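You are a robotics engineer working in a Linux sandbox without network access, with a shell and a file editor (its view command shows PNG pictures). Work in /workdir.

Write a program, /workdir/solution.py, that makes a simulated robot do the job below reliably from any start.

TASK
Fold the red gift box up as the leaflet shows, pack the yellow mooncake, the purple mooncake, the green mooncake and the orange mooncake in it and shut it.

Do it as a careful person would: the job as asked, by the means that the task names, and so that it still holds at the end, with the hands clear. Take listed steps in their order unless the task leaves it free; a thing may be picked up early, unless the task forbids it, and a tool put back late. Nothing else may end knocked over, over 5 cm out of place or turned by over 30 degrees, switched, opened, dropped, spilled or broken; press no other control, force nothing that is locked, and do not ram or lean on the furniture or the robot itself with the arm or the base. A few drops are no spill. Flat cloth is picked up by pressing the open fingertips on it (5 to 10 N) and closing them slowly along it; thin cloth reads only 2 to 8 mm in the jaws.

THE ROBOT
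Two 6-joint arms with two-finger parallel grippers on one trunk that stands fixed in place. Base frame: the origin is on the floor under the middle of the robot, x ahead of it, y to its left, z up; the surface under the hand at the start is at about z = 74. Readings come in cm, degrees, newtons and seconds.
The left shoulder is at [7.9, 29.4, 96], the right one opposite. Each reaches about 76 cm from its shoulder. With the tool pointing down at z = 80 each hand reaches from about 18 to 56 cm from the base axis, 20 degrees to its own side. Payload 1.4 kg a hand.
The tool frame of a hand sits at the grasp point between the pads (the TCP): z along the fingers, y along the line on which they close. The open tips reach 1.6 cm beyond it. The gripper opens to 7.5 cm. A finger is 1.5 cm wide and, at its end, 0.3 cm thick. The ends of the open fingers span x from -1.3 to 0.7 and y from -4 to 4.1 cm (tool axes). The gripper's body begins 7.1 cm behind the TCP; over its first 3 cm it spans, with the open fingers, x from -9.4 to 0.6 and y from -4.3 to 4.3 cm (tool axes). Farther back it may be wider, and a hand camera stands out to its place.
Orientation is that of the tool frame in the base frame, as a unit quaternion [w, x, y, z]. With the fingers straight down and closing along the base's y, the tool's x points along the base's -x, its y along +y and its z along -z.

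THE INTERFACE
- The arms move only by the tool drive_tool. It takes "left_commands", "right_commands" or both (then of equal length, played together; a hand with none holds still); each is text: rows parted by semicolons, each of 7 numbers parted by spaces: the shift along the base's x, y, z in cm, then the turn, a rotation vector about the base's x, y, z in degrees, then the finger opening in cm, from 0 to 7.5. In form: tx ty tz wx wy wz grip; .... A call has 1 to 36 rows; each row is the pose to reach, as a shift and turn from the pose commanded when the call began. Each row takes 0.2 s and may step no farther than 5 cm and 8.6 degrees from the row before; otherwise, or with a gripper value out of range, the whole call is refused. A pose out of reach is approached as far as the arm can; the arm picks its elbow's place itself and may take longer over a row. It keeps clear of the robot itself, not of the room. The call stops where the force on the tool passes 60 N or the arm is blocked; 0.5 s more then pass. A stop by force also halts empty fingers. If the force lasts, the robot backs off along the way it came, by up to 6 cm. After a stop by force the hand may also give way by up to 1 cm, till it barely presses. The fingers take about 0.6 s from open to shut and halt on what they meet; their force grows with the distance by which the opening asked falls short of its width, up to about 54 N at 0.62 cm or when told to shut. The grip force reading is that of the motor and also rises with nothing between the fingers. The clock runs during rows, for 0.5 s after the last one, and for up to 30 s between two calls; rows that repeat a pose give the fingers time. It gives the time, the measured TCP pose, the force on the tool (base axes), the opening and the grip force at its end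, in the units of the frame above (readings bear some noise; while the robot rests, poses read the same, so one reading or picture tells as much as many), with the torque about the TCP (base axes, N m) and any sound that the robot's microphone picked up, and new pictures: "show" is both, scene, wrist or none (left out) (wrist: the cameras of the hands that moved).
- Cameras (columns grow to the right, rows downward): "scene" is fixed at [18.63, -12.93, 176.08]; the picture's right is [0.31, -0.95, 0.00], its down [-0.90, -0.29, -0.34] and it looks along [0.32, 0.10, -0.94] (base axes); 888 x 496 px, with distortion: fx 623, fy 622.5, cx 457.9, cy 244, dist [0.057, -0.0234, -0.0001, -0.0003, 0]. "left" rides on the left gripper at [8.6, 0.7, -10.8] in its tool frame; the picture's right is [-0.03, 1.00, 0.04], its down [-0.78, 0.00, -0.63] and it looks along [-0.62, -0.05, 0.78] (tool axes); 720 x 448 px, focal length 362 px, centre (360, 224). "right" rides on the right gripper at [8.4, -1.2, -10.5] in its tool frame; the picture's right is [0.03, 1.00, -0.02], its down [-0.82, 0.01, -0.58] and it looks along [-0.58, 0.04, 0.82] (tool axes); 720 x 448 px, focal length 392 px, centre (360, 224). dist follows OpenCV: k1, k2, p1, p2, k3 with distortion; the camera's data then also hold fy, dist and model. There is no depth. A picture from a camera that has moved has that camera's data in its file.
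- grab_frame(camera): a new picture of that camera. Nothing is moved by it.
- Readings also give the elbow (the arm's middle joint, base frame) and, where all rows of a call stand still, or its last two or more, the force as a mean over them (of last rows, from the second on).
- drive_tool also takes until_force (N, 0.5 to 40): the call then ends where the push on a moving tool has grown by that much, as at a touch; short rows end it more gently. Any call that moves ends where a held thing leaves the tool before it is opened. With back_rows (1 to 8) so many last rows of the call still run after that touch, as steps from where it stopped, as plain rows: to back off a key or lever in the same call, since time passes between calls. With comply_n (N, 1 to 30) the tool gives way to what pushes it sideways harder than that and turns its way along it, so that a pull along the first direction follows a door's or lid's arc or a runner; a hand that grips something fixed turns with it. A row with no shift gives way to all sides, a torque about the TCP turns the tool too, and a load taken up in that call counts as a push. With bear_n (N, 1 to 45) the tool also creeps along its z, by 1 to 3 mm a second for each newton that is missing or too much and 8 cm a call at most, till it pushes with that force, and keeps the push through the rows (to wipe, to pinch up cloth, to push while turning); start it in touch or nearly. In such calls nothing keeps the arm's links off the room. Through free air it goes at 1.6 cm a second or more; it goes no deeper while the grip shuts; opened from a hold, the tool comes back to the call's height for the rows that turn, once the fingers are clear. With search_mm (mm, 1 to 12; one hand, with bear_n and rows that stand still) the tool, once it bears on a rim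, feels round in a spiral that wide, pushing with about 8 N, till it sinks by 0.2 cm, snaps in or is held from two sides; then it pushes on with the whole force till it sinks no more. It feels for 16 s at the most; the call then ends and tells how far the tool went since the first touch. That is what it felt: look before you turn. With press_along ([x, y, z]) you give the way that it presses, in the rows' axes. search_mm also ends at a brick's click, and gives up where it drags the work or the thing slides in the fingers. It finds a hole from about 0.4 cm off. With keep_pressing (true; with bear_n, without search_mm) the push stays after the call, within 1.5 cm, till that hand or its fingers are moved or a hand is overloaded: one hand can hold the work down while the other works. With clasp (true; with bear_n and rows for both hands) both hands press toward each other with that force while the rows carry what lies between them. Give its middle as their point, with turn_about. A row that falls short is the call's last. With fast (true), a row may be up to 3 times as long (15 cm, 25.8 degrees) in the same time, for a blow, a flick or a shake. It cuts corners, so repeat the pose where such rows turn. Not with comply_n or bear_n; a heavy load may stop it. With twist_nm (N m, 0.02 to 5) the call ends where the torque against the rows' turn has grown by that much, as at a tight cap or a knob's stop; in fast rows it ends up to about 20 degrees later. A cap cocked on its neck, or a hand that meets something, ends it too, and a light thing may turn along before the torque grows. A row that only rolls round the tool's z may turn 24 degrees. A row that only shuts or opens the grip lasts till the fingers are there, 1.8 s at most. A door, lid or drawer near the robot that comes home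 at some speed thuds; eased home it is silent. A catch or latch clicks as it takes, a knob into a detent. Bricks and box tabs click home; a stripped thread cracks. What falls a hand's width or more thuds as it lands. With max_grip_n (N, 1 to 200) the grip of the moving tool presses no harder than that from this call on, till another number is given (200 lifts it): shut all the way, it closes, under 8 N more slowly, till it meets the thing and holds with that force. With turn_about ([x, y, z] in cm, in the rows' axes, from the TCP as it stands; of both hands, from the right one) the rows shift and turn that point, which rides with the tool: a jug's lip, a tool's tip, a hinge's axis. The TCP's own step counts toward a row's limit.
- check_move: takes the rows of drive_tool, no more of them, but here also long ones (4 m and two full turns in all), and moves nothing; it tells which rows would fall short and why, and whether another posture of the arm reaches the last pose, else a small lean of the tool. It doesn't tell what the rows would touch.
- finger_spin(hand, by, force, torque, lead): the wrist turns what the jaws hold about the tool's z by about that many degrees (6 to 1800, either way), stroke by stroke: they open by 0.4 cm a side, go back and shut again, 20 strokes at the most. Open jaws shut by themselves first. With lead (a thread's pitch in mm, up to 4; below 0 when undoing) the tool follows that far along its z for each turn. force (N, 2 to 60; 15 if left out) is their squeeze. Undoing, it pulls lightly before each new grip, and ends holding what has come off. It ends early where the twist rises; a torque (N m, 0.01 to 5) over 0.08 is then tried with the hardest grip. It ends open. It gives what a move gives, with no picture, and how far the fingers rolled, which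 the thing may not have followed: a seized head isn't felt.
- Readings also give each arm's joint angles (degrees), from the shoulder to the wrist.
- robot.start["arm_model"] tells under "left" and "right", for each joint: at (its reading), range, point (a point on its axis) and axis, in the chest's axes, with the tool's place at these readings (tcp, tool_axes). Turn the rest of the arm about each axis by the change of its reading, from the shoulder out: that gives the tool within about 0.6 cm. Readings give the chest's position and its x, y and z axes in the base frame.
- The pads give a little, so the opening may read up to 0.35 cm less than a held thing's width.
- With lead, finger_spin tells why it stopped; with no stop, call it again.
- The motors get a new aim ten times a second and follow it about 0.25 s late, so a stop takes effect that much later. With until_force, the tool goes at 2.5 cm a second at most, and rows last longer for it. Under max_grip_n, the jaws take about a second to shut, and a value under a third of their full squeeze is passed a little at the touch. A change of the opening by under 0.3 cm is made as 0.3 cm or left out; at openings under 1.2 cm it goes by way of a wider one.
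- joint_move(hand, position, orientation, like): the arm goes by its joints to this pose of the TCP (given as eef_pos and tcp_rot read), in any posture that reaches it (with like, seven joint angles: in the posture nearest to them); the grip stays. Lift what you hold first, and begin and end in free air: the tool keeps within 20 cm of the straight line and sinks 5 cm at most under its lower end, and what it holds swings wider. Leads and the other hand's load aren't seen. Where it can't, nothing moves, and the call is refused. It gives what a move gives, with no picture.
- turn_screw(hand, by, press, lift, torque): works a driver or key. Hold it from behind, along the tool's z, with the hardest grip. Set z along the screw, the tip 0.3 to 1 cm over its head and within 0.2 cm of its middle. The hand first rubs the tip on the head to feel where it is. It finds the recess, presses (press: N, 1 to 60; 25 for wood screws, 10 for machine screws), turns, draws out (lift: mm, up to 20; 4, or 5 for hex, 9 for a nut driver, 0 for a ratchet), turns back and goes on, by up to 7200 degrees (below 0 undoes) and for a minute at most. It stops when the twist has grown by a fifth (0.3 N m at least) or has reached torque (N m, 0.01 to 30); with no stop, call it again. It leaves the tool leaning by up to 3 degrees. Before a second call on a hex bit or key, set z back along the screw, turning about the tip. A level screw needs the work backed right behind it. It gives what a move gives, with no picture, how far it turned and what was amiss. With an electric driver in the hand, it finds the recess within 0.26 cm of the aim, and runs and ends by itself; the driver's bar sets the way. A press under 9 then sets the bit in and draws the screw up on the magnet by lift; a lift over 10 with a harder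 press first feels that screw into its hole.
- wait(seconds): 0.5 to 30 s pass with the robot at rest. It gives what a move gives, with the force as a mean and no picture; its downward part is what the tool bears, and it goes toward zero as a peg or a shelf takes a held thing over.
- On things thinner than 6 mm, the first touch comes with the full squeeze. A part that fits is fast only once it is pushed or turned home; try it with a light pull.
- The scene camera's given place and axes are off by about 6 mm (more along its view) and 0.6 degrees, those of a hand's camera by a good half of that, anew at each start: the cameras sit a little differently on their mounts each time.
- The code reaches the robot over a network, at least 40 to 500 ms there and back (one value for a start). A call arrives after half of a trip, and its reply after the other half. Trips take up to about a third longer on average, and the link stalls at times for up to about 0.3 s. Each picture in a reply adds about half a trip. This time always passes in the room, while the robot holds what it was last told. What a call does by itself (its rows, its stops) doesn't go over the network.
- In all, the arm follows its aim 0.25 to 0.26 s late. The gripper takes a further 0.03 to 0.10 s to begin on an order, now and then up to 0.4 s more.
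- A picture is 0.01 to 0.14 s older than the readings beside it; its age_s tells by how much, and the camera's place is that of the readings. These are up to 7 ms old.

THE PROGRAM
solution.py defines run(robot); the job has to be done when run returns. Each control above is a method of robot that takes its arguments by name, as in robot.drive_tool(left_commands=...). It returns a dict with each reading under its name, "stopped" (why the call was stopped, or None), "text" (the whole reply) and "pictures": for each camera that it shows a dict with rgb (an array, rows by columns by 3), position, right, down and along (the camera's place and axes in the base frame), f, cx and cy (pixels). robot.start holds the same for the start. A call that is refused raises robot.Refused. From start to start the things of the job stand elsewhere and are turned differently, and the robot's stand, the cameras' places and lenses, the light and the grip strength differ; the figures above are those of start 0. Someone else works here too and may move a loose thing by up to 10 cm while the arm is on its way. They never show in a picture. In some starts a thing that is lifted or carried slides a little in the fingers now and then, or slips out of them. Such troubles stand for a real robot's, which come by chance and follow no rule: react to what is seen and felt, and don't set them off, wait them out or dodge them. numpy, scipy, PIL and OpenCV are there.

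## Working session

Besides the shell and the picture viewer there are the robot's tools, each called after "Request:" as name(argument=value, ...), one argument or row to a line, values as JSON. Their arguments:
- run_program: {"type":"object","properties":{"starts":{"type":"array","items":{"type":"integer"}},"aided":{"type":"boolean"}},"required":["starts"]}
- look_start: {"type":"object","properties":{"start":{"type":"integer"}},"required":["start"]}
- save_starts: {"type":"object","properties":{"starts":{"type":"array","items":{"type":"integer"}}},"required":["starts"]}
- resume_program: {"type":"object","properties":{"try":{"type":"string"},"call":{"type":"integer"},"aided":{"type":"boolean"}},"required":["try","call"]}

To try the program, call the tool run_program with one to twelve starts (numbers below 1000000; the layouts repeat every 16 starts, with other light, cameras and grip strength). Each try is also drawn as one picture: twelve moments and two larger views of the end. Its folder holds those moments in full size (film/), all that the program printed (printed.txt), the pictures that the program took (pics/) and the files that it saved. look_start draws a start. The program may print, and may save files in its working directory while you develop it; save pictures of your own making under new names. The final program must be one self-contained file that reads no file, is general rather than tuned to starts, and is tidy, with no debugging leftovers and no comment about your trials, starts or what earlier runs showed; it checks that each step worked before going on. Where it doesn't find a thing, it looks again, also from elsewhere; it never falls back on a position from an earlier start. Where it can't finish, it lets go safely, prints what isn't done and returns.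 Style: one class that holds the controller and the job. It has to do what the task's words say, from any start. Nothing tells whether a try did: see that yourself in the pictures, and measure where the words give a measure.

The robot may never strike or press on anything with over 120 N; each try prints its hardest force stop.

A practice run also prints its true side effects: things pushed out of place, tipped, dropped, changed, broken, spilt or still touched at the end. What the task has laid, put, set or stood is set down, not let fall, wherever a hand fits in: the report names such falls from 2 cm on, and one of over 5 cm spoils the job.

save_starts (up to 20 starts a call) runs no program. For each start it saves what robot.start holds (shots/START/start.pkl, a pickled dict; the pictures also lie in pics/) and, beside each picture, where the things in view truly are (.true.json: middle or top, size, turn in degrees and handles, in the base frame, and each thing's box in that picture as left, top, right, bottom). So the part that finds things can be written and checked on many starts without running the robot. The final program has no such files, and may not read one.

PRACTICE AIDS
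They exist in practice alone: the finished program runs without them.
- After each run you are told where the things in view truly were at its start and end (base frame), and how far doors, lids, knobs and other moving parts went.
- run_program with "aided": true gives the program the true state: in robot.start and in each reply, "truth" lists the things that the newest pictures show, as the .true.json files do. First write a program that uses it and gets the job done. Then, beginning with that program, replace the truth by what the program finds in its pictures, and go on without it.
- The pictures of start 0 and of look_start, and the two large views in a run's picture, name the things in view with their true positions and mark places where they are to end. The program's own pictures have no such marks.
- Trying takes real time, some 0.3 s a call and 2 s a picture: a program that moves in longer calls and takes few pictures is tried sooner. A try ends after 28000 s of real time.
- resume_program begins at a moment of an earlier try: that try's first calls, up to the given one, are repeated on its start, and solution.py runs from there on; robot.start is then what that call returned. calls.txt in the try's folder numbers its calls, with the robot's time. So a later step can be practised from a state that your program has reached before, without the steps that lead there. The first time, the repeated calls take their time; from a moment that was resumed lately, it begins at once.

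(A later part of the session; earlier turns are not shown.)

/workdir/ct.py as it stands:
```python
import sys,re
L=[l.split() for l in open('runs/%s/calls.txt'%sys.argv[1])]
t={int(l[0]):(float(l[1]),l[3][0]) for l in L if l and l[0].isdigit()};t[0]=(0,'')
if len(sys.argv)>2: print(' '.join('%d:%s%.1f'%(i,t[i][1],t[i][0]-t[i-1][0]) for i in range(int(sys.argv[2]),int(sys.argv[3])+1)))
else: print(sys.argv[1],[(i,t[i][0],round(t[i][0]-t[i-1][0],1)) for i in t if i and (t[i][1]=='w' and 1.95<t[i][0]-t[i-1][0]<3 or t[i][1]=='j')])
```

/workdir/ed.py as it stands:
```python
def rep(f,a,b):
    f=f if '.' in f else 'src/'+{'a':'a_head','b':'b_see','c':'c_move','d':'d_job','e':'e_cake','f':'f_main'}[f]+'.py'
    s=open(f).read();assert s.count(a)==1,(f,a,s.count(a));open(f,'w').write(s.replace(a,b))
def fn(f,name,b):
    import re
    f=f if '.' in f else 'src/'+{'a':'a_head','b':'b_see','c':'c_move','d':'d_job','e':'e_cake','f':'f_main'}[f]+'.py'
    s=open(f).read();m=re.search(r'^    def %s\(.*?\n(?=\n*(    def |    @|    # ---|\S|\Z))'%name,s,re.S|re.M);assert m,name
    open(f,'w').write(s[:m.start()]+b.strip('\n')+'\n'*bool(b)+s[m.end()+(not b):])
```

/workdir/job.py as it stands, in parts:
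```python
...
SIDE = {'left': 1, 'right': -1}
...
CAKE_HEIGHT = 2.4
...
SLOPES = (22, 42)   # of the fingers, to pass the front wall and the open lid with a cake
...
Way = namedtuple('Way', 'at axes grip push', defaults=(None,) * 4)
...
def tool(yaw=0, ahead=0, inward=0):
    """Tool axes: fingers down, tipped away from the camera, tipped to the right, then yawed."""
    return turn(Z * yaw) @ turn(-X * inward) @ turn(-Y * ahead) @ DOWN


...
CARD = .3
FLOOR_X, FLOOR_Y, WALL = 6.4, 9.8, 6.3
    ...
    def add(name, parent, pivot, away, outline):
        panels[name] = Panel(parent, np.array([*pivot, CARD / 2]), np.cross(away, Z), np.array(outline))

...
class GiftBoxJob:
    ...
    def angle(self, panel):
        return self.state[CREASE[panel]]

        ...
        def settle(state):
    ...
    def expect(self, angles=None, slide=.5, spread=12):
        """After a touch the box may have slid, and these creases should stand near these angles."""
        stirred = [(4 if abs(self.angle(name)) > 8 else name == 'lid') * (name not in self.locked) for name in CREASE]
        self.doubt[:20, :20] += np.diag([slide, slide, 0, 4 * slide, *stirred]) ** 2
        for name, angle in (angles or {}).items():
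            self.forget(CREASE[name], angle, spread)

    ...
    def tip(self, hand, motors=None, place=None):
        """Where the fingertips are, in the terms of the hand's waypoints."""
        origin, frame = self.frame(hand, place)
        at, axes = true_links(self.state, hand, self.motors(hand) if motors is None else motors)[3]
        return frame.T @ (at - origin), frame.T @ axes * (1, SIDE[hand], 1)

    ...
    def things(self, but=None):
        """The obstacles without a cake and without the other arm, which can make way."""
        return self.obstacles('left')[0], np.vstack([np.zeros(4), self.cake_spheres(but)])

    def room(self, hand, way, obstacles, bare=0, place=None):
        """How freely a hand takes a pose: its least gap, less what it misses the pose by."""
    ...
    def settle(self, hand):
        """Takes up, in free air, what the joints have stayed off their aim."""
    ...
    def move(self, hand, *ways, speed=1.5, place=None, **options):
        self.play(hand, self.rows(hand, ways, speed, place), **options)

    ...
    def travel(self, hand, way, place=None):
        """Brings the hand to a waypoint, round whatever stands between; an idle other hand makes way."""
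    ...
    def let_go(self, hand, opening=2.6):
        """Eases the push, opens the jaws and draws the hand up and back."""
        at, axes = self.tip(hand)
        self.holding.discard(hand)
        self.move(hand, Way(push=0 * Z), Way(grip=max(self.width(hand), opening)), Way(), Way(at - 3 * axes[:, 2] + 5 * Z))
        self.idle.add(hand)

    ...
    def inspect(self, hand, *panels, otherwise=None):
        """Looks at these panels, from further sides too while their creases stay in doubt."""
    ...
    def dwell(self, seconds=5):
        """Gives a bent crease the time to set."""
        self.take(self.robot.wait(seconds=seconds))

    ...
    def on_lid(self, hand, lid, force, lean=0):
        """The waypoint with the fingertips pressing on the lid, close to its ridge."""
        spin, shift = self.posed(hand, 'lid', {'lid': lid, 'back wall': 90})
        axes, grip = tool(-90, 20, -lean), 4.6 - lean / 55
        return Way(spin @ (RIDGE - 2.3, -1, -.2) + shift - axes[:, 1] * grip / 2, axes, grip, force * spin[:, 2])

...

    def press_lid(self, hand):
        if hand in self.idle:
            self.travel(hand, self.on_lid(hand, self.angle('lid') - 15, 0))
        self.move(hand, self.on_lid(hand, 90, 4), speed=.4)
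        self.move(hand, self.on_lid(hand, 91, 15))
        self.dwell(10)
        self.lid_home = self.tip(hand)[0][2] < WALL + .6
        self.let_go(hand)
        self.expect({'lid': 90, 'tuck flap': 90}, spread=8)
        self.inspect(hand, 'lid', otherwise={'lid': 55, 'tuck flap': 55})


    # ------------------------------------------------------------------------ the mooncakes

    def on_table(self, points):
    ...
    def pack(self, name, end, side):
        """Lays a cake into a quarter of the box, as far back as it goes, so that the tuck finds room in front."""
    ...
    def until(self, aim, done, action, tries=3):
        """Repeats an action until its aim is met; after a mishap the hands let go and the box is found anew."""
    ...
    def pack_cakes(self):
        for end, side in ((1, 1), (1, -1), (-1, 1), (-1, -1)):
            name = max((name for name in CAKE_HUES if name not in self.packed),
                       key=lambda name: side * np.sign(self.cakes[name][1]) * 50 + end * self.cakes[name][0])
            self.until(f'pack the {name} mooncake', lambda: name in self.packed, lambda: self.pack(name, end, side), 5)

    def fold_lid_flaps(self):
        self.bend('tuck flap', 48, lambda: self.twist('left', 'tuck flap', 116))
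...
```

View /workdir/v/m.png

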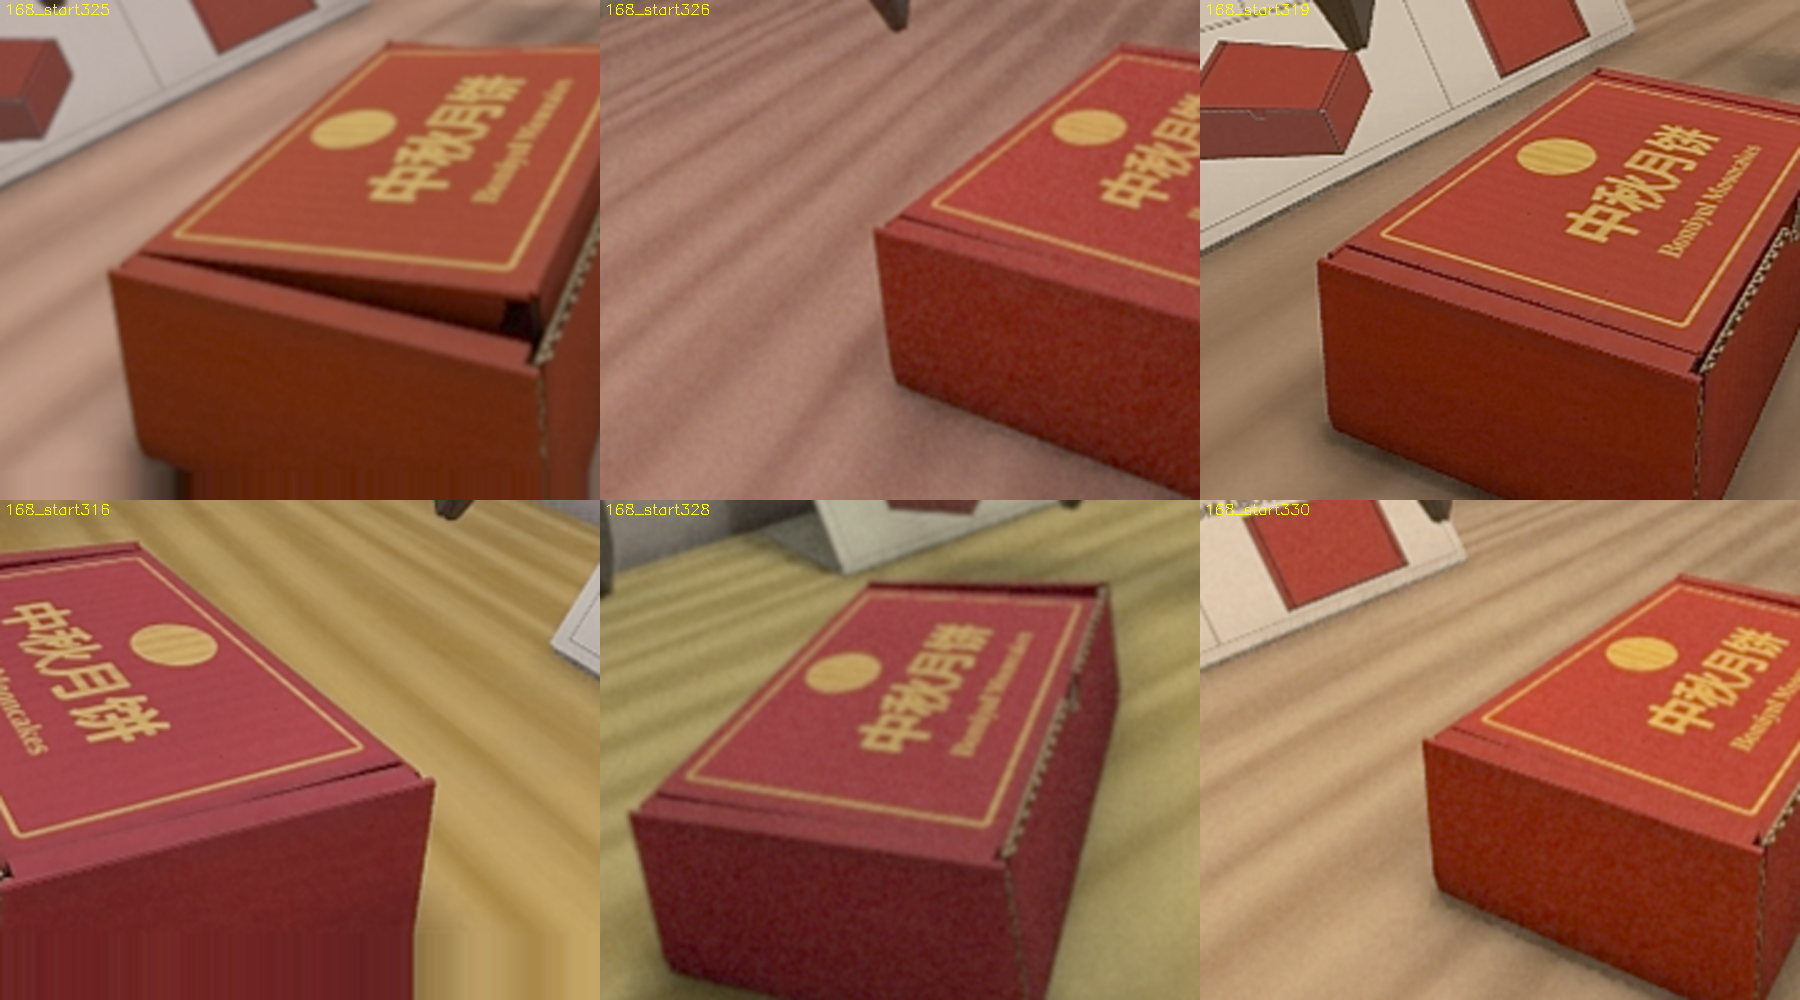

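```bash
cd /workdir; for f in $(grep -l press_lid runs/1[3-6]*/log.txt); do echo "$(echo $f | cut -d/ -f2 | sed s/start//) $(grep -E "press_lid" $f | awk '{split($4,a,",");printf "z%s ",a[3]}') $(grep '^END' $f | grep -oE "(lid|tf|llw|rlw|bw|fw)=[-0-9]+" | tr '\n' ' ') | $(grep OBS $f | tail -1 | grep -oE "lid=[-0-9?]+") $(grep -c 'held up' $f)"; done | tail -60; sed -n '/def observe/,/def search/p' src/b_see.py | head -120
```

```text
137_65 z6.5 z6.3  fw=90 bw=89 rlw=95 lid=23 tf=72 llw=79  | lid=57? 0
137_66 z6.4 z6.1  fw=89 bw=91 llw=99 lid=91 rlw=96 tf=88  | lid=85 0
137_67 z6.2 z6.1  fw=89 bw=91 llw=95 lid=91 rlw=97 tf=88  | lid=84 0
137_70 z6.5 z5.9  llw=93 bw=91 fw=89 lid=91 tf=88 rlw=98  | lid=85 0
137_71 z6.3 z6.0  fw=90 bw=91 llw=95 lid=91 rlw=95 tf=88  | lid=84 0
137_78 z6.3 z6.0  fw=89 bw=91 llw=96 lid=92 rlw=94 tf=88  | lid=90 0
140_65 z6.3 z6.1  fw=89 bw=91 rlw=90 lid=92 tf=88 llw=95  | lid=85 0
141_83 z6.4 z6.1  fw=89 bw=91 llw=94 lid=91 rlw=93 tf=88  | lid=86 0
141_84 z6.6 z6.1  fw=90 bw=91 llw=100 lid=92 rlw=100 tf=88  | lid=85 0
141_85 z6.3 z6.0  fw=89 bw=91 llw=96 rlw=99 lid=91 tf=88  | lid=83 0
141_89 z6.6 z6.3  fw=89 bw=91 llw=98 lid=92 rlw=98 tf=88  | lid=91 0
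141_90 z6.4 z6.0  fw=89 bw=91 llw=98 lid=91 rlw=97 tf=88  | lid=99 0
141_91 z6.4 z5.9  fw=90 bw=91 llw=97 lid=91 rlw=98 tf=88  | lid=97 0
141_92 z6.3 z6.1  fw=89 bw=91 llw=99 rlw=98 lid=91 tf=88  | lid=85 0
141_95 z6.2 z5.9  fw=89 bw=91 llw=98 lid=92 rlw=99 tf=88  | lid=96 0
150_102 z6.1 z5.8  fw=89 bw=91 llw=97 lid=91 tf=88 rlw=96  | lid=84 0
150_24 z6.6 z5.8  rlw=97 fw=89 lid=91 bw=91 llw=97 tf=88  | lid=85 0
150_40 z6.5 z6.1  bw=91 lid=92 rlw=96 tf=88 fw=89 llw=96  | lid=85 0
150_8 z6.3 z6.0  lid=92 rlw=98 tf=88 bw=91 llw=98 fw=90  | lid=94 0
150_80 z6.2 z6.0  fw=90 bw=91 llw=90 lid=92 rlw=99 tf=88  | lid=85 0
150_93 z6.6 z6.0  fw=89 llw=98 bw=91 lid=91 tf=88 rlw=97  | lid=84 0
150_97 z6.6 z6.3  lid=92 bw=91 rlw=97 tf=88 fw=89 llw=100  | lid=85 0
158_201 z6.2 z6.0  fw=90 bw=91 llw=94 lid=91 rlw=95 tf=88  | lid=85 0
158_205 z6.4 z6.1  fw=89 llw=100 bw=91 lid=91 tf=88 rlw=96  | lid=85 0
158_206 z6.6 z6.0  fw=90 bw=91 llw=96 lid=92 rlw=96 tf=88  | lid=84 0
158_211 z6.8 z6.0  fw=89 bw=91 rlw=97 llw=98 lid=92 tf=88  | lid=93 0
158_212 z6.3 z6.0  fw=89 bw=91 llw=97 lid=91 rlw=97 tf=88  | lid=84 0
158_215 z6.4 z6.0  fw=89 bw=91 llw=98 lid=92 rlw=98 tf=88  | lid=95 0
158_216 z6.5 z5.8  rlw=98 lid=91 tf=88 bw=91 fw=89 llw=98  | lid=85 0
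158_221 z6.3 z6.1  fw=89 bw=91 llw=96 lid=91 tf=88 rlw=96  | lid=84 0
    def observe(self, *cameras, views=(), otherwise=None):
        """Looks through the cameras and updates the estimate; tells the share of the outline that fits.

        `otherwise` gives the crease angles that are to be expected if the last step has failed."""
        views = list(views) + [self.view(camera) for camera in cameras]
        for view in views:
            self.forget(JITTER[view.camera], 0, JITTER_SPREAD)
            if view.camera in SIDE:
                self.doubt[ARM[view.camera], ARM[view.camera]] += np.eye(15) * .03 ** 2
        slopes = [self.camera_slopes(view) for view in views]
        spread = np.sqrt(np.diag(self.doubt))

        def rate(state):
            score, share = self.agreement(views, state)
            return score - 4 * np.log1p(((state - self.state)[:20] / spread[:20]) ** 2 / 2).sum(), share

        def settle(state):
            state = self.fit(views, slopes, state, (40, 28, 18, 12, 8))[0]
            scatter = {}
            for i in 4 + np.flatnonzero(spread[4:20] > 3):
                angles = np.arange(*TRAVEL.get(NAMES[i - 3].split()[-1], (0, 126)), 3.)
                angles = angles[np.abs(angles - self.state[i]) < (200 if spread[i] > LOOSE else 18)]
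                trials = np.tile(state, (len(angles) + 1, 1))
                trials[1:, i] = angles
                scores = np.array([rate(trial)[0] for trial in trials])
                state = trials[scores.argmax()]
                if spread[i] > LOOSE or abs(state[i] - self.state[i]) > LOOSE:
                    scatter[i] = np.sqrt(np.average((trials[:, i] - state[i]) ** 2, weights=np.exp((scores - scores.max()) / 3)) + 4)
            state, known = self.fit(views, slopes, state, (8, 5, 4, 4))
            return (*rate(state), state, known, scatter)

        best = settle(self.state)
        if otherwise:
            best = max(best, settle(self.bent(otherwise)), key=lambda result: result[0])
        for stray in np.vstack([np.eye(4)[[0, 1, 3]] * size for size in (1.5, -1.5, 3.5, -3.5)]):
            if best[1] > .72:
                break
            guess = self.state.copy()
            guess[:4] += stray * np.maximum(spread[:4], (1, 1, 0, 4))
            best = max(best, settle(guess), key=lambda result: result[0])
        if best[1] > SURE:
            before, self.state, self.doubt = self.state, best[2], np.linalg.inv(best[3])
            for i, scatter in best[4].items():
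                if scatter > LOOSE:
                    self.forget(i, before[i], max(spread[i], 8))
                elif scatter ** 2 < self.doubt[i, i]:
                    self.forget(i, self.state[i], scatter)
        return best[1]

    def forget(self, part, value, spread):
        part = np.r_[part]
        self.state[part] = value
        self.doubt[part, :] = self.doubt[:, part] = 0
        self.doubt[part, part] = np.square(spread)

    def expect(self, angles=None, slide=.5, spread=12):
        """After a touch the box may have slid, and these creases should stand near these angles."""
        stirred = [(4 if abs(self.angle(name)) > 8 else name == 'lid') * (name not in self.locked) for name in CREASE]
        self.doubt[:20, :20] += np.diag([slide, slide, 0, 4 * slide, *stirred]) ** 2
        for name, angle in (angles or {}).items():
            self.forget(CREASE[name], angle, spread)

    def find_blank(self, views):
        """A first guess of where the flat blank lies, from the views laid out on the table top."""
        headings = range(-180, 180, 3)
        ground = np.stack(np.meshgrid(np.arange(-30., 120), np.arange(-90., 90), self.state[2] + CARD, indexing='ij'), -1)[:, :, 0]
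        scores = np.zeros((len(headings), 76, 106))
        for view in views:
            pose = self.camera_pose(self.state, view)
            ahead = (ground - pose[0]) @ pose[1][:, 2] > 3
            signs = (view.red + .4) * view.free
            if view.camera == 'scene':
                trunk = project(view.picture, pose, np.array(np.meshgrid(*TRUNK.T)).reshape(3, -1).T)
                cv2.fillConvexPoly(signs, cv2.convexHull(trunk.astype(np.int32)), 0)
            plan = sample(signs, project(view.picture, pose, ground)) * ahead
            for heading, score in zip(headings, scores):
                shape = np.zeros((75, 75), np.float32)
                for panel in PANELS.values():
                    corners = panel.outline @ turn(Z * heading)[1::-1, :2].T + 37
                    cv2.fillConvexPoly(shape, (corners * 16).astype(np.int32), 1, shift=4)
                score += cv2.matchTemplate(plan, 1.5 * shape - .5 * cv2.dilate(shape, np.ones((7, 7))), cv2.TM_CCORR)
        best, row, column = np.unravel_index(scores.argmax(), scores.shape)
        self.forget([0, 1, 3], (*ground[row + 37, column + 37, :2], headings[best]), FIRST_SPREAD[[0, 1, 3]])

    def find_fingertips(self, views):
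        """Corrects the mount of a hand's camera by where it sees the open fingertips."""
        hand, picture = views[-1].camera, views[-1].picture
        bright = cv2.GaussianBlur(np.max([v.picture['rgb'][..., 0] for v in views], 0).astype(np.float32), (0, 0), .8)
        corners = np.array([[.45, k * (self.width(hand) / 2 + .19), -.05] for k in (1, -1)])

        def expected(state):
            tip, axes = true_links(state, hand, views[-1].motors)[3]
            return project(picture, self.camera_pose(state, views[-1]), corners @ axes.T + tip).ravel()

        self.forget(JITTER[hand], 0, JITTER_SPREAD)
        seen = []
        for left, top in expected(self.state).reshape(2, 2).astype(int) - 50:
            window = bright[top:top + 115, left:left + 100]
            dark, ground = np.percentile(window[-15:], 12), np.percentile(window[:25], 30)
            _, labels = cv2.connectedComponents((window < (dark + ground) / 2).astype(np.uint8))
            rows, columns = np.nonzero(labels == 1 + np.bincount(labels[-1], minlength=2)[1:].argmax())
            if ground < 1.6 * dark or not len(rows) or rows[0] == 0 or (rows < rows[0] + 3).sum() > 30:
                return False
            seen += [left + columns[rows < rows[0] + 3].mean(), top + rows[0] - .5]
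        slope = np.zeros((4, len(self.state)))
        for i in np.r_[MOUNT[hand]]:
            slope[:, i] = (expected(self.state + .1 * np.eye(len(self.state))[i]) - expected(self.state)) * 10
        miss = seen - expected(self.state)
        weight = np.linalg.inv(slope @ self.doubt @ slope.T + np.eye(4) * 1.5)
        if miss @ weight @ miss > 25:
            return False
        gain = self.doubt @ slope.T @ weight
        self.state = self.state + gain @ miss
        self.doubt = self.doubt - gain @ slope @ self.doubt
        return True

    def find_leaflet(self, views):
        """Finds the pale printed sheet that leans on its stand: the middle of its lower edge, and its heading."""
        x, y, off = np.mgrid[10:110:2., -80:81:2., -35:36:3.5].reshape(3, -1, 21, 1)
        poses = np.array([x, y, 0 * x + self.state[2], bearing(x, y) + off])
```

```bash
cd /workdir; python3 ct.py 168_start325 835 1012; echo; ls runs/168_start326/pics | grep png | sort -n | tail -22 | tr '\n' ' '; N=$(tail -1 runs/168_start326/calls.txt | awk '{print $1}'); python3 ct.py 168_start326 $((N-160)) $N; echo; awk '/== s.close_box/,0' runs/158_start205/log.txt | grep -v "steer r\|^\." | cut -c1-120 | head -50
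```

```text
835:d0.8 836:g0.1 837:g0.2 838:d3.5 839:d1.2 840:d0.8 841:d1.0 842:d0.8 843:d1.3 844:d0.9 845:d1.2 846:d0.8 847:d1.4 848:d0.8 849:d1.4 850:d0.8 851:d1.2 852:d0.9 853:d1.2 854:d0.8 855:d1.2 856:d1.7 857:d0.8 858:d2.4 859:d4.1 860:d3.4 861:d3.8 862:d0.8 863:d0.9 864:d2.6 865:d2.7 866:g0.1 867:g0.2 868:g0.1 869:d20.5 870:g0.1 871:g0.1 872:d1.9 873:g0.1 874:g0.2 875:d2.8 876:d1.6 877:d0.8 878:d0.8 879:d0.8 880:d0.8 881:d2.8 882:d0.9 883:g0.1 884:g0.1 885:d4.2 886:d0.8 887:d0.9 888:d0.8 889:d0.9 890:d3.2 891:d0.8 892:d0.8 893:d0.8 894:d1.0 895:d0.8 896:d1.1 897:d0.8 898:d1.0 899:d0.8 900:d1.0 901:d0.8 902:d1.0 903:d0.8 904:d1.0 905:d0.8 906:d1.1 907:d0.8 908:d1.0 909:d0.8 910:d1.0 911:d0.8 912:w10.6 913:d2.6 914:d3.5 915:g0.1 916:g0.2 917:d4.0 918:d2.1 919:g0.1 920:g0.1 921:d2.7 922:d1.8 923:d0.8 924:d0.8 925:d0.8 926:d1.1 927:d1.8 928:d1.6 929:d0.8 930:g0.1 931:g0.2 932:d2.6 933:d1.2 934:d1.2 935:d1.1 936:d1.2 937:d1.0 938:d1.1 939:w10.5 940:d2.6 941:d2.2 942:g0.1 943:g0.2 944:d2.5 945:g0.1 946:g0.2 947:d3.5 948:d2.6 949:g0.1 950:g0.2 951:d3.8 952:d1.6 953:d0.8 954:d2.9 955:d1.0 956:g0.1 957:g0.2 958:d3.4 959:d1.2 960:d0.8 961:d1.0 962:d0.8 963:d1.2 964:d0.9 965:d1.4 966:d0.8 967:d1.5 968:d0.8 969:d1.3 970:d0.8 971:d1.2 972:d0.8 973:d1.2 974:d0.8 975:d1.2 976:d0.8 977:d0.9 978:d0.8 979:d0.8 980:d0.8 981:d0.8 982:d1.3 983:d1.0 984:d0.8 985:d0.8 986:d0.8 987:d1.3 988:d0.9 989:d1.3 990:d0.8 991:d0.8 992:d0.8 993:d1.3 994:d0.8 995:d0.9 996:d0.9 997:d1.4 998:d0.9 999:d0.8 1000:d0.8 1001:d0.9 1002:d0.8 1003:d0.8 1004:d1.1 1005:d1.0 1006:d3.4 1007:d2.4 1008:d0.8 1009:d1.4 1010:w10.6 1011:d3.2 1012:d2.3

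953_scene.png 961_right.png 962_scene.png 975_right.png 976_scene.png 987_right.png 988_scene.png 991_left.png 992_scene.png 1000_left.png 1001_scene.png 1026_left.png 1027_right.png 1028_scene.png 1030_left.png 1031_scene.png 1033_left.png 1034_scene.png 1043_left.png 1044_scene.png 1098_left.png 1099_scene.png 896:g0.4 897:d2.7 898:g0.2 899:g0.3 900:d4.4 901:g0.2 902:g0.3 903:d4.0 904:d2.7 905:g0.2 906:g0.3 907:d6.4 908:d1.7 909:d0.9 910:d0.9 911:d1.9 912:d1.7 913:d0.9 914:g0.3 915:g0.3 916:d2.8 917:d2.3 918:d0.9 919:d0.9 920:d1.2 921:d0.9 922:d1.9 923:d5.8 924:w5.6 925:d2.8 926:d2.5 927:d3.3 928:g0.2 929:g0.3 930:d2.9 931:d1.3 932:d1.3 933:d1.1 934:d1.2 935:d1.1 936:d1.7 937:w10.7 938:d2.4 939:d2.3 940:g0.2 941:g0.3 942:d3.8 943:d2.8 944:g0.2 945:g0.3 946:d2.4 947:d1.8 948:d0.9 949:d1.0 950:d0.9 951:d3.0 952:d0.9 953:g0.3 954:g0.3 955:d3.9 956:d1.6 957:d0.9 958:d0.9 959:d0.9 960:d1.5 961:d0.9 962:d1.3 963:d1.0 964:d1.3 965:d0.9 966:d1.3 967:d1.0 968:d1.3 969:d1.3 970:d0.9 971:d2.5 972:d3.7 973:d3.6 974:d4.0 975:d0.9 976:d0.9 977:d2.7 978:d2.7 979:g0.2 980:g0.3 981:g0.3 982:d20.2 983:g0.2 984:g0.4 985:d2.1 986:g0.2 987:g0.3 988:d2.9 989:d1.7 990:d0.9 991:d1.0 992:d0.9 993:d0.9 994:d3.0 995:d1.0 996:g0.2 997:g0.3 998:d3.6 999:d1.3 1000:d1.0 1001:d0.9 1002:d0.9 1003:d1.1 1004:d1.0 1005:d1.1 1006:d0.9 1007:d1.3 1008:d0.9 1009:d1.4 1010:d1.0 1011:d1.1 1012:d0.9 1013:d1.1 1014:d1.0 1015:d1.1 1016:d0.9 1017:d0.9 1018:d0.9 1019:d1.5 1020:d0.9 1021:d0.9 1022:d1.2 1023:d1.4 1024:d1.1 1025:d0.9 1026:d1.0 1027:d1.4 1028:d0.9 1029:d0.9 1030:d0.9 1031:d0.9 1032:d0.9 1033:d0.9 1034:d1.0 1035:d0.8 1036:d1.0 1037:d1.0 1038:d0.9 1039:d0.9 1040:d1.0 1041:d1.4 1042:d0.9 1043:d1.1 1044:d3.5 1045:d2.8 1046:d0.9 1047:d1.5 1048:w10.7 1049:d3.4 1050:d2.3 1051:g0.2 1052:g0.3 1053:d3.4 1054:d4.1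 1055:d1.0 1056:d0.9

== s.close_box() from call 823 t 1377.7
-- tuck the lid in 823 
 826 OBS rs 0.75 0.1,0.2,-0.2,1.2 fw=88 bw=89 tf=69?(66) lfe=90 lbe=90 llw=99? low=89 lwt=87(90) liw=93(89) rfe=90 rbe=9
 828 hold_rim l -3.5,9.1,7.8 e -0.2,-0.1,0.0 w4.0   
 829 settle l -3.2,9.2,7.8 e 0.1,-0.0,0.0 w4.0   
 830 settle l -3.2,9.2,7.8 e 0.1,0.0,-0.0 w4.0   
 831 hold_rim l -3.5,9.3,6.5 e -0.2,0.1,-0.4 w4.0   
 834 OBS rs 0.78 0.1,0.2,-0.2,1.2 fw=88 bw=89 tf=69(66) lfe=90 lbe=90 llw=99 low=89 lwt=87(93) liw=93(87) rfe=90 rbe=90 
 835 travel r 6.6,0.3,21.5 e -0.0,-0.0,-0.1 w5.1   LIM3 lwt=94
 836 shut_lid r 6.6,-1.3,21.0 e 0.2,-0.5,0.7 w5.1   LIM3 
 837 steer l -3.3,9.2,6.5 e -0.0,0.0,-0.4 w4.0   
 839 steer l -3.2,9.2,6.5 e 0.0,0.1,-0.4 w4.0   liw=86
 841 steer l -3.2,9.2,6.5 e 0.0,0.1,-0.4 w4.0   
 843 steer l -3.2,9.2,6.5 e 0.0,-0.0,-0.4 w4.0   bw=91
 845 steer l -3.2,9.2,6.5 e 0.0,-0.0,-0.4 w4.0   
 847 steer l -3.3,9.2,6.5 e -0.0,-0.0,-0.4 w4.0   
 849 steer l -3.3,9.2,6.5 e -0.0,-0.0,-0.4 w4.0   
 851 steer l -3.3,9.2,6.5 e -0.0,-0.0,-0.4 w4.0   
 853 steer l -3.5,9.1,6.4 e -0.3,-0.0,-0.5 w4.0   
 855 steer l -3.5,9.1,6.4 e -0.3,-0.1,-0.5 w4.0   
 857 steer l -3.5,9.1,6.4 e -0.3,-0.1,-0.5 w4.0   tf=81
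 859 steer l -3.5,9.1,6.4 e -0.3,-0.1,-0.5 w4.0   tf=89
 861 steer l -3.6,9.1,6.4 e -0.3,-0.1,-0.5 w4.0   
 863 steer l -3.6,9.1,6.4 e -0.3,-0.1,-0.5 w4.0   tf=102
 865 steer l -3.6,9.1,6.4 e -0.4,-0.1,-0.5 w3.9   
 867 steer l -3.6,9.1,6.4 e -0.4,-0.1,-0.5 w3.9   
 869 steer l -3.6,9.1,6.4 e -0.4,-0.1,-0.5 w3.9   
 871 steer l -3.6,9.1,6.4 e -0.4,-0.1,-0.5 w3.9   
 873 steer l -3.6,9.1,6.4 e -0.4,-0.1,-0.5 w4.0   
 875 steer l -3.6,9.1,6.4 e -0.4,-0.1,-0.5 w3.9   
 877 steer l -3.6,9.1,6.4 e -0.3,-0.1,-0.5 w3.9   
 879 steer l -3.3,9.2,6.5 e -0.0,0.0,-0.4 w4.0   tf=110
 880 shut_lid r -4.7,-1.1,8.0 e 0.1,-0.1,-0.3 w3.8   llw=110 tf=104
 881 let_go l -3.0,12.0,12.9 e 0.4,0.1,0.2 w4.0   llw=100 lid=74 tf=101
 882 shut_lid r -5.9,-1.0,6.9 e 0.2,0.0,-0.2 w4.7   lid=87 tf=93
 883 press_lid r -5.9,-0.9,6.4 e 0.2,0.1,-0.4 w4.7   lid=90 tf=90
 884 press_lid r -5.9,-0.9,6.1 e 0.2,0.1,-0.6 w4.7   
 886 let_go r -5.8,-0.1,14.1 e 0.1,-0.2,0.2 w4.7   
 889 OBS rs 0.86 0.2,0.3,-0.2,0.8 fw=88 bw=92 lid=85(91) tf=89 lfe=90 lbe=90 llw=99? low=89 lwt=87(94) liw=93(86) rfe=90
== s.clear_hands() from call 889 t 1459.0
END 893 t1468 box(44.7 -0.8 75.1 -3 t0) yel[3.5 -3.6 1.4] pur[3.5 3.5 1.4] gre[-1.8 -3.9 1.4] ora[-1.9 3.9 1.4] rfe=90 r
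```

```bash
cd /workdir; grep -l "open_lid" runs/*/log.txt | tr '\n' ' '; for r in 140_start65; do grep -E "lid=|tf=|^--|lw=" runs/$r/log.txt | grep -v OBS | sed -E 's/ e [-0-9.,]+ / /' | cut -c1-110 | head -80; done; sed -n '/^def _sweep/,$p' dev.py | tail -20 | cut -c1-160; grep -n "lid_home" src/*.py
```

```text
runs/121_start14/log.txt runs/122_start14/log.txt runs/123_start14/log.txt runs/124_start14/log.txt runs/137_start65/log.txt -- move the yellow mooncake aside 59 
-- move the orange mooncake aside 59 
-- move the green mooncake aside 59 
-- move the purple mooncake aside 139 
-- slide the box into reach 171 
-- fold the left inner wall 171 
-- fold the back wall 221 
 246 lever l 19.7,9.8,1.6 w5.6   llw=56
 248 lever l 19.4,11.1,1.3 w5.6   box(35.6 13.2 73.3 -11 t0) llw=29
 257 lift_back l 19.7,10.3,1.4 w1.5   LIM3 llw=36
 258 squeeze l 19.7,10.3,1.4 w0.2   LIM3 llw=41
 259 lift_back l 17.6,10.7,6.6 w0.3   box(36.1 13.1 73.3 -10 t0) bw=26 llw=43
 260 lift_back l 12.6,11.0,10.8 w0.2   box(35.9 13.3 73.3 -8 t0) bw=57 lid=-4
 261 lift_back l 6.4,11.2,12.3 w0.3   LIM4 box(35.4 13.6 73.3 -5 t0) bw=82 llw=41
 263 lift_back l 11.1,15.3,13.6 w3.0   LIM4 bw=39 lid=0 llw=30
-- slide the box into reach 270 
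 278 squeeze l 14.4,11.2,8.2 w0.2   box(35.2 14.1 73.4 -8 t1) bw=37 lid=3
 281 slide_box l 14.5,11.3,8.4 w0.2   lid=0
-- fold the back wall 285 
 290 push_back l 13.9,8.8,1.8 w3.0   box(40.7 10.8 73.3 -9 t0) llw=37
 291 push_back l 5.8,8.1,4.0 w0.0   LIM34 bw=119 llw=30
-- fold the front wall 298 
-- fold the right inner wall 298 
-- fold the front wall 358 
-- fold the right front ear 374 
-- fold the right back ear 408 
-- fold the left front ear 427 
-- fold the left back ear 459 
-- lock the left wall 478 
-- fold the left outer wall 481 
 517 lower_ear r 2.4,9.3,3.5 w0.2   lfe=97 liw=102 lbe=91 llw=27
 523 let_go r 0.5,9.1,10.8 w2.6   bw=88 rbe=88 liw=123 llw=23
 524 travel r -12.0,7.5,18.0 w7.5   lid=-2
-- lock the right wall 551 
-- fold the right outer wall 554 
-- pack the yellow mooncake 598 
-- pack the orange mooncake 640 
-- pack the purple mooncake 676 
-- pack the green mooncake 718 
-- fold the tuck flap 764 
 785 squeeze l 6.9,6.2,21.0 w0.2   tf=2
 786 twist l 5.1,5.5,18.8 w0.3   LIM4 box(46.5 4.1 73.9 1 t3) yel[3.5 -3.3 1.1] lid=2 tf=112
 788 twist l 4.8,6.2,19.9 w0.2   LIM4 box(46.0 3.6 73.4 3 t0) lid=-1 tf=67
-- fold the left lid wing 795 
-- fold the left lid wing 795 
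 799 twist l 4.1,7.6,11.1 w0.2   box(46.1 3.2 73.3 3 t0) llw=104
 801 twist l 4.1,10.1,11.1 w0.2   llw=58
 808 follow l 4.9,9.0,11.2 w5.2 F2.6  llw=91
 809 follow l 5.5,8.7,11.2 w5.2 F1.2  llw=96
 810 follow l 5.2,7.4,11.1 w4.6 F1.1  llw=115
 811 follow l 5.4,6.6,11.1 w3.0 F1.0  llw=129
 812 fold_wing l 6.4,6.2,11.0 w1.2   box(46.2 2.8 73.3 2 t0) llw=159
 814 fold_wing l 5.8,14.9,11.3 w5.0   llw=95
-- fold the right lid wing 820 
-- fold the right lid wing 820 
 839 twist r 3.8,7.8,10.9 w0.2   box(46.6 2.5 73.3 3 t0) rlw=104 lid=1
 841 twist r 3.9,10.4,11.1 w0.2   rlw=59
 848 follow r 5.0,9.1,11.4 w5.2 F2.6  rlw=84
 849 follow r 5.2,8.5,11.4 w5.2 F1.7  rlw=92
 850 follow r 5.1,7.5,11.1 w4.6 F1.2  rlw=109
 851 follow r 5.1,6.6,11.2 w2.9 F1.4  rlw=129 lid=-1
 852 fold_wing r 6.2,6.0,11.4 w1.1   rlw=160
 854 fold_wing r 5.6,14.8,11.3 w5.0   rlw=90
-- tuck the lid in 861 
 877 steer r -3.2,9.3,6.7 w4.0   lid=3
 878 steer l 6.4,-1.4,18.9 w4.9   LIM3 lid=10
 882 steer l 2.4,-1.0,18.7 w4.9   LIM3 lid=16 tf=72
 886 steer l -0.5,-0.8,17.1 w4.9   lid=26 tf=75
 888 steer l -1.8,-0.8,15.7 w4.9   lid=34
 890 steer l -3.1,-0.9,14.3 w5.0   lid=42
 892 steer l -4.0,-0.8,12.9 w5.0   lid=49
 894 steer l -4.3,-0.8,12.5 w5.0   lid=52
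 895 steer r -3.4,9.3,6.5 w4.0   tf=77
 896 steer l -4.0,-0.7,12.4 w4.7   tf=81
 897 steer r -3.4,9.2,6.6 w4.0   tf=84
 898 steer l -3.6,-0.8,12.4 w4.4   tf=92
 900 steer l -3.6,-0.7,12.1 w4.4   tf=94
 901 steer r -3.8,9.1,6.5 w4.0   rlw=93 tf=97
 902 steer l -3.1,-0.8,12.2 w4.1   rlw=95 tf=105 rwt=95 riw=86
 904 steer l -3.2,-0.8,12.0 w3.8   tf=108
def _sweep(s,ahead,roll,arc=9,x=.5):
    h='left';s.view('scene');e=s.T['green mooncake'];p=np.r_[e['centre'][:2],s.state[2]]+(.5,-.3,0)
    out=(p-shoulder(h))[:2];fr=np.r_[shoulder(h)[:2],p[2],bearing(*out)];r=np.linalg.norm(out)+x
    W=[Way(turn(-Z*a)@(r,0,1.3),tool(-a,ahead)@turn(Z*roll),0) for a in np.linspace(-4,arc-2.5,6)]
    s.log('-- sweep',ahead,roll,W[0].axes[:,0],[round(s.room(h,w,s.things('green'),3.5,fr),1) for w in W])
    s.travel(h,W[0]._replace(at=W[0].at+4*Z),fr);s.settle(h)
    for w in W: s.move(h,w,place=fr,speed=.5)
    s.move(h,Way(W[-1].at+Y+4*Z),place=fr)
Dev.sweep_=_sweep
src/b_see.py:41:        self.lid_home = False
src/d_job.py:638:        self.lid_home = self.tip(hand)[0][2] < WALL + .6
src/f_main.py:203:        self.until('press the lid home', lambda: self.lid_home, lambda: self.press_lid(hand()), 2)
```

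```bash
cd /workdir; grep -ohE "[lr]lw=1[5-8][0-9]" runs/*/log.txt | sed 's/.*=//' | sort -n | uniq -c | tr '\n' ';' | tr -s ' '; python3 - <<'E'
import cv2,numpy as np,glob,os
P='runs/168_start325/pics/'
im=cv2.imread(P+'1058_scene.png')
b,g,r=im.astype(int).transpose(2,0,1);m=(r>1.6*g)&(r>1.6*b)&(r>50)
m=cv2.morphologyEx(m.astype(np.uint8),cv2.MORPH_OPEN,np.ones((25,25)));ys,xs=np.nonzero(m)
c=(float(xs.mean()),float(ys.mean()));print(c)
def crop(f):
    im=cv2.getRectSubPix(cv2.imread(P+f),(240,200),c)
    im=np.clip(255*(im/255.)**0.65,0,255).astype(np.uint8)
    im=cv2.resize(im,(600,500),interpolation=cv2.INTER_CUBIC);cv2.putText(im,f,(4,14),0,0.5,(0,255,255),1)
    for k in range(0,600,50): im[::4,k]=255;im[min(k,499),::4]=255
    return im
cv2.imwrite('v/m.png',np.hstack([crop(f) for f in ('993_scene.png','1000_scene.png','1058_scene.png')]))
E
```

```text
 1 154; 2 156; 3 158; 3 159; 6 160; 6 161; 21 162; 11 163; 18 164; 15 165; 12 166; 4 167; 9 168; 1 169; 2 170;(343.0764375876578, 234.1157082748948)
```

View /workdir/v/m.png

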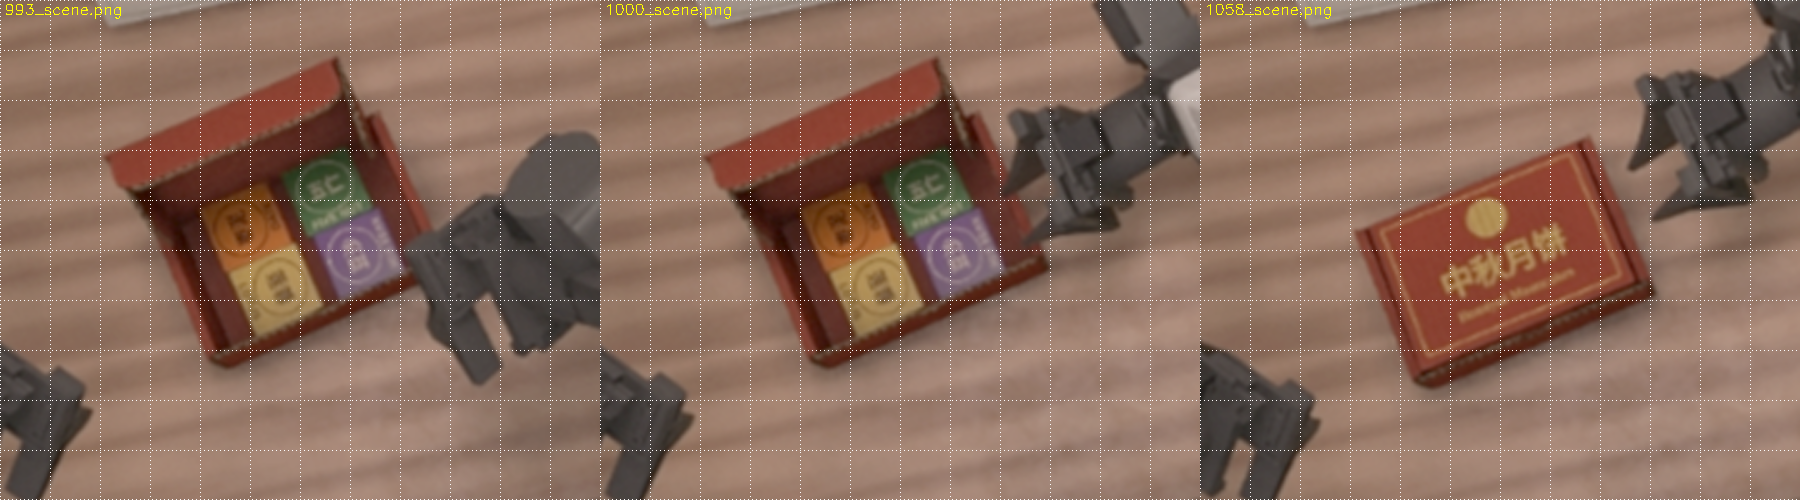

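```bash
cd /workdir; cat > e1.py <<'E'
from ed import *
fn('d','press_lid','''    def press_lid(self, hand):
        """Presses the lid down; as the box may slide under the lid's way, only a press after a fresh look counts."""
        afresh = hand in self.idle
        if afresh:
            self.travel(hand, self.on_lid(hand, min(self.angle('lid'), 85) - 15, 0))
            self.settle(hand)
        self.move(hand, self.on_lid(hand, 90, 4), speed=.4)
        self.move(hand, self.on_lid(hand, 91, 15))
        self.dwell(15)
        self.lid_home = afresh and self.tip(hand)[0][2] < WALL + .6
        self.let_go(hand)
        self.expect({'lid': 90, 'tuck flap': 90}, 1, 8)
        self.inspect(hand, 'lid', otherwise={'lid': 55, 'tuck flap': 55})
''')
s=open('src/e_cake.py').read()
s+='''
    def level_cakes(self):
        """Draws the fingertips forward just over the cakes, so that one that leans on its neighbour slips down flat."""
        way = Way(np.array([3.8, 0, CARD + CAKE_HEIGHT + 1.3]), tool(0, SLOPES[1]), 7)
        hand = max(SIDE, key=lambda hand: self.room(hand, way._replace(at=way.at + 2 * Z), self.things(), 3.5))
        self.expect(slide=1)
        self.inspect(hand, 'front wall')
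        self.travel(hand, way._replace(at=way.at + (-1.5, 0, 4.5)))
        self.settle(hand)
        self.move(hand, Way(way.at + 2 * Z), way, speed=.6)
        self.settle(hand)
        self.move(hand, Way(way.at - 4.8 * X, tool(0, 28)), Way(), speed=.3)
        self.move(hand, Way(way.at + (-4, 0, 5)), speed=1)
        self.idle.add(hand)
        self.levelled = True
'''
open('src/e_cake.py','w').write(s)
rep('b','self.lid_home = False','self.levelled = self.lid_home = False')
rep('f','''lambda: self.pack(name, end, side), 5)
''','''lambda: self.pack(name, end, side), 5)
        self.until('lay the mooncakes flat', lambda: self.levelled, self.level_cakes)
''')
E
PYTHONPATH=. python3 e1.py; sh build.sh; diff job.py solution_168.py | head -60; cat runs/168_start325/pics/000_scene.json | head -c 400; ls runs/158_start205/at*.pkl | tr '\n' ' ' | sed 's|runs/158_start205/||g' | tail -c 400; grep -n "== s.fold_lid_flaps" runs/158_*/log.txt runs/150_*/log.txt | cut -c1-90
```

```text
356c356
<         self.levelled = self.lid_home = False
---
>         self.lid_home = False
1634,1638c1634,1635
<         """Presses the lid down; as the box may slide under the lid's way, only a press after a fresh look counts."""
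<         afresh = hand in self.idle
<         if afresh:
<             self.travel(hand, self.on_lid(hand, min(self.angle('lid'), 85) - 15, 0))
<             self.settle(hand)
---
>         if hand in self.idle:
>             self.travel(hand, self.on_lid(hand, self.angle('lid') - 15, 0))
1641,1642c1638,1639
<         self.dwell(15)
<         self.lid_home = afresh and self.tip(hand)[0][2] < WALL + .6
---
>         self.dwell(10)
>         self.lid_home = self.tip(hand)[0][2] < WALL + .6
1644c1641
<         self.expect({'lid': 90, 'tuck flap': 90}, 1, 8)
---
>         self.expect({'lid': 90, 'tuck flap': 90}, spread=8)
1955,1969d1951
<     def level_cakes(self):
<         """Draws the fingertips forward just over the cakes, so that one that leans on its neighbour slips down flat."""
<         way = Way(np.array([3.8, 0, CARD + CAKE_HEIGHT + 1.3]), tool(0, SLOPES[1]), 7)
<         hand = max(SIDE, key=lambda hand: self.room(hand, way._replace(at=way.at + 2 * Z), self.things(), 3.5))
<         self.expect(slide=1)
<         self.inspect(hand, 'front wall')
<         self.travel(hand, way._replace(at=way.at + (-1.5, 0, 4.5)))
<         self.settle(hand)
<         self.move(hand, Way(way.at + 2 * Z), way, speed=.6)
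<         self.settle(hand)
<         self.move(hand, Way(way.at - 4.8 * X, tool(0, 28)), Way(), speed=.3)
<         self.move(hand, Way(way.at + (-4, 0, 5)), speed=1)
<         self.idle.add(hand)
<         self.levelled = True
< 
2152d2133
<         self.until('lay the mooncakes flat', lambda: self.levelled, self.level_cakes)
{"position": [19.5, -10.41, 183.08], "right": [-0.3736, -0.9276, 0.0], "down": [-0.9145, 0.3683, -0.1674], "along": [0.1553, -0.0625, -0.9859], "f": 522.9, "cx": 443.8, "cy": 248.5, "fy": 523.6, "dist": [0.0916, -0.0036, 0.0001, 0.0007, 0], "model": "radial", "age_s": 0.086}at341.pkl at360.pkl at379.pkl at383.pkl at395.pkl at414.pkl at433.pkl at436.pkl at445.pkl at452.pkl at460.pkl at481.pkl at502.pkl at505.pkl at518.pkl at551.pkl at574.pkl at594.pkl at615.pkl at633.pkl at657.pkl at687.pkl at706.pkl at734.pkl at737.pkl at745.pkl at759.pkl at762.pkl at773.pkl at785.pkl at788.pkl at792.pkl at799.pkl at810.pkl at822.pkl at823.pkl at826.pkl at834.pkl at889.pkl at893.pkl runs/158_start201/log.txt:738:== s.fold_lid_flaps() from call 757 t 1277.0
runs/158_start205/log.txt:721:== s.fold_lid_flaps() from call 734 t 1205.4
runs/158_start206/log.txt:751:== s.fold_lid_flaps() from call 774 t 1370.5
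runs/158_start208/log.txt:720:== s.fold_lid_flaps() from call 742 t 1377.7
runs/158_start211/log.txt:711:== s.fold_lid_flaps() from call 727 t 1393.9
runs/158_start212/log.txt:763:== s.fold_lid_flaps() from call 787 t 1421.8
runs/158_start215/log.txt:826:== s.fold_lid_flaps() from call 848 t 1775.6
runs/158_start216/log.txt:1482:== s.fold_lid_flaps() from call 953 t 1823.7
runs/158_start221/log.txt:725:== s.fold_lid_flaps() from call 743 t 1289.4
runs/150_start102/log.txt:781:== s.fold_lid_flaps() from call 804 t 1331.6
runs/150_start24/log.txt:895:== s.fold_lid_flaps() from call 928 t 1693.8
runs/150_start40/log.txt:906:== s.fold_lid_flaps() from call 943 t 1757.3
runs/150_start8/log.txt:835:== s.fold_lid_flaps() from call 869 t 1638.0
runs/150_start80/log.txt:724:== s.fold_lid_flaps() from call 744 t 1522.0
runs/150_start93/log.txt:757:== s.fold_lid_flaps() from call 783 t 1312.2
runs/150_start97/log.txt:923:== s.fold_lid_flaps() from call 1034 t 1986.8
```

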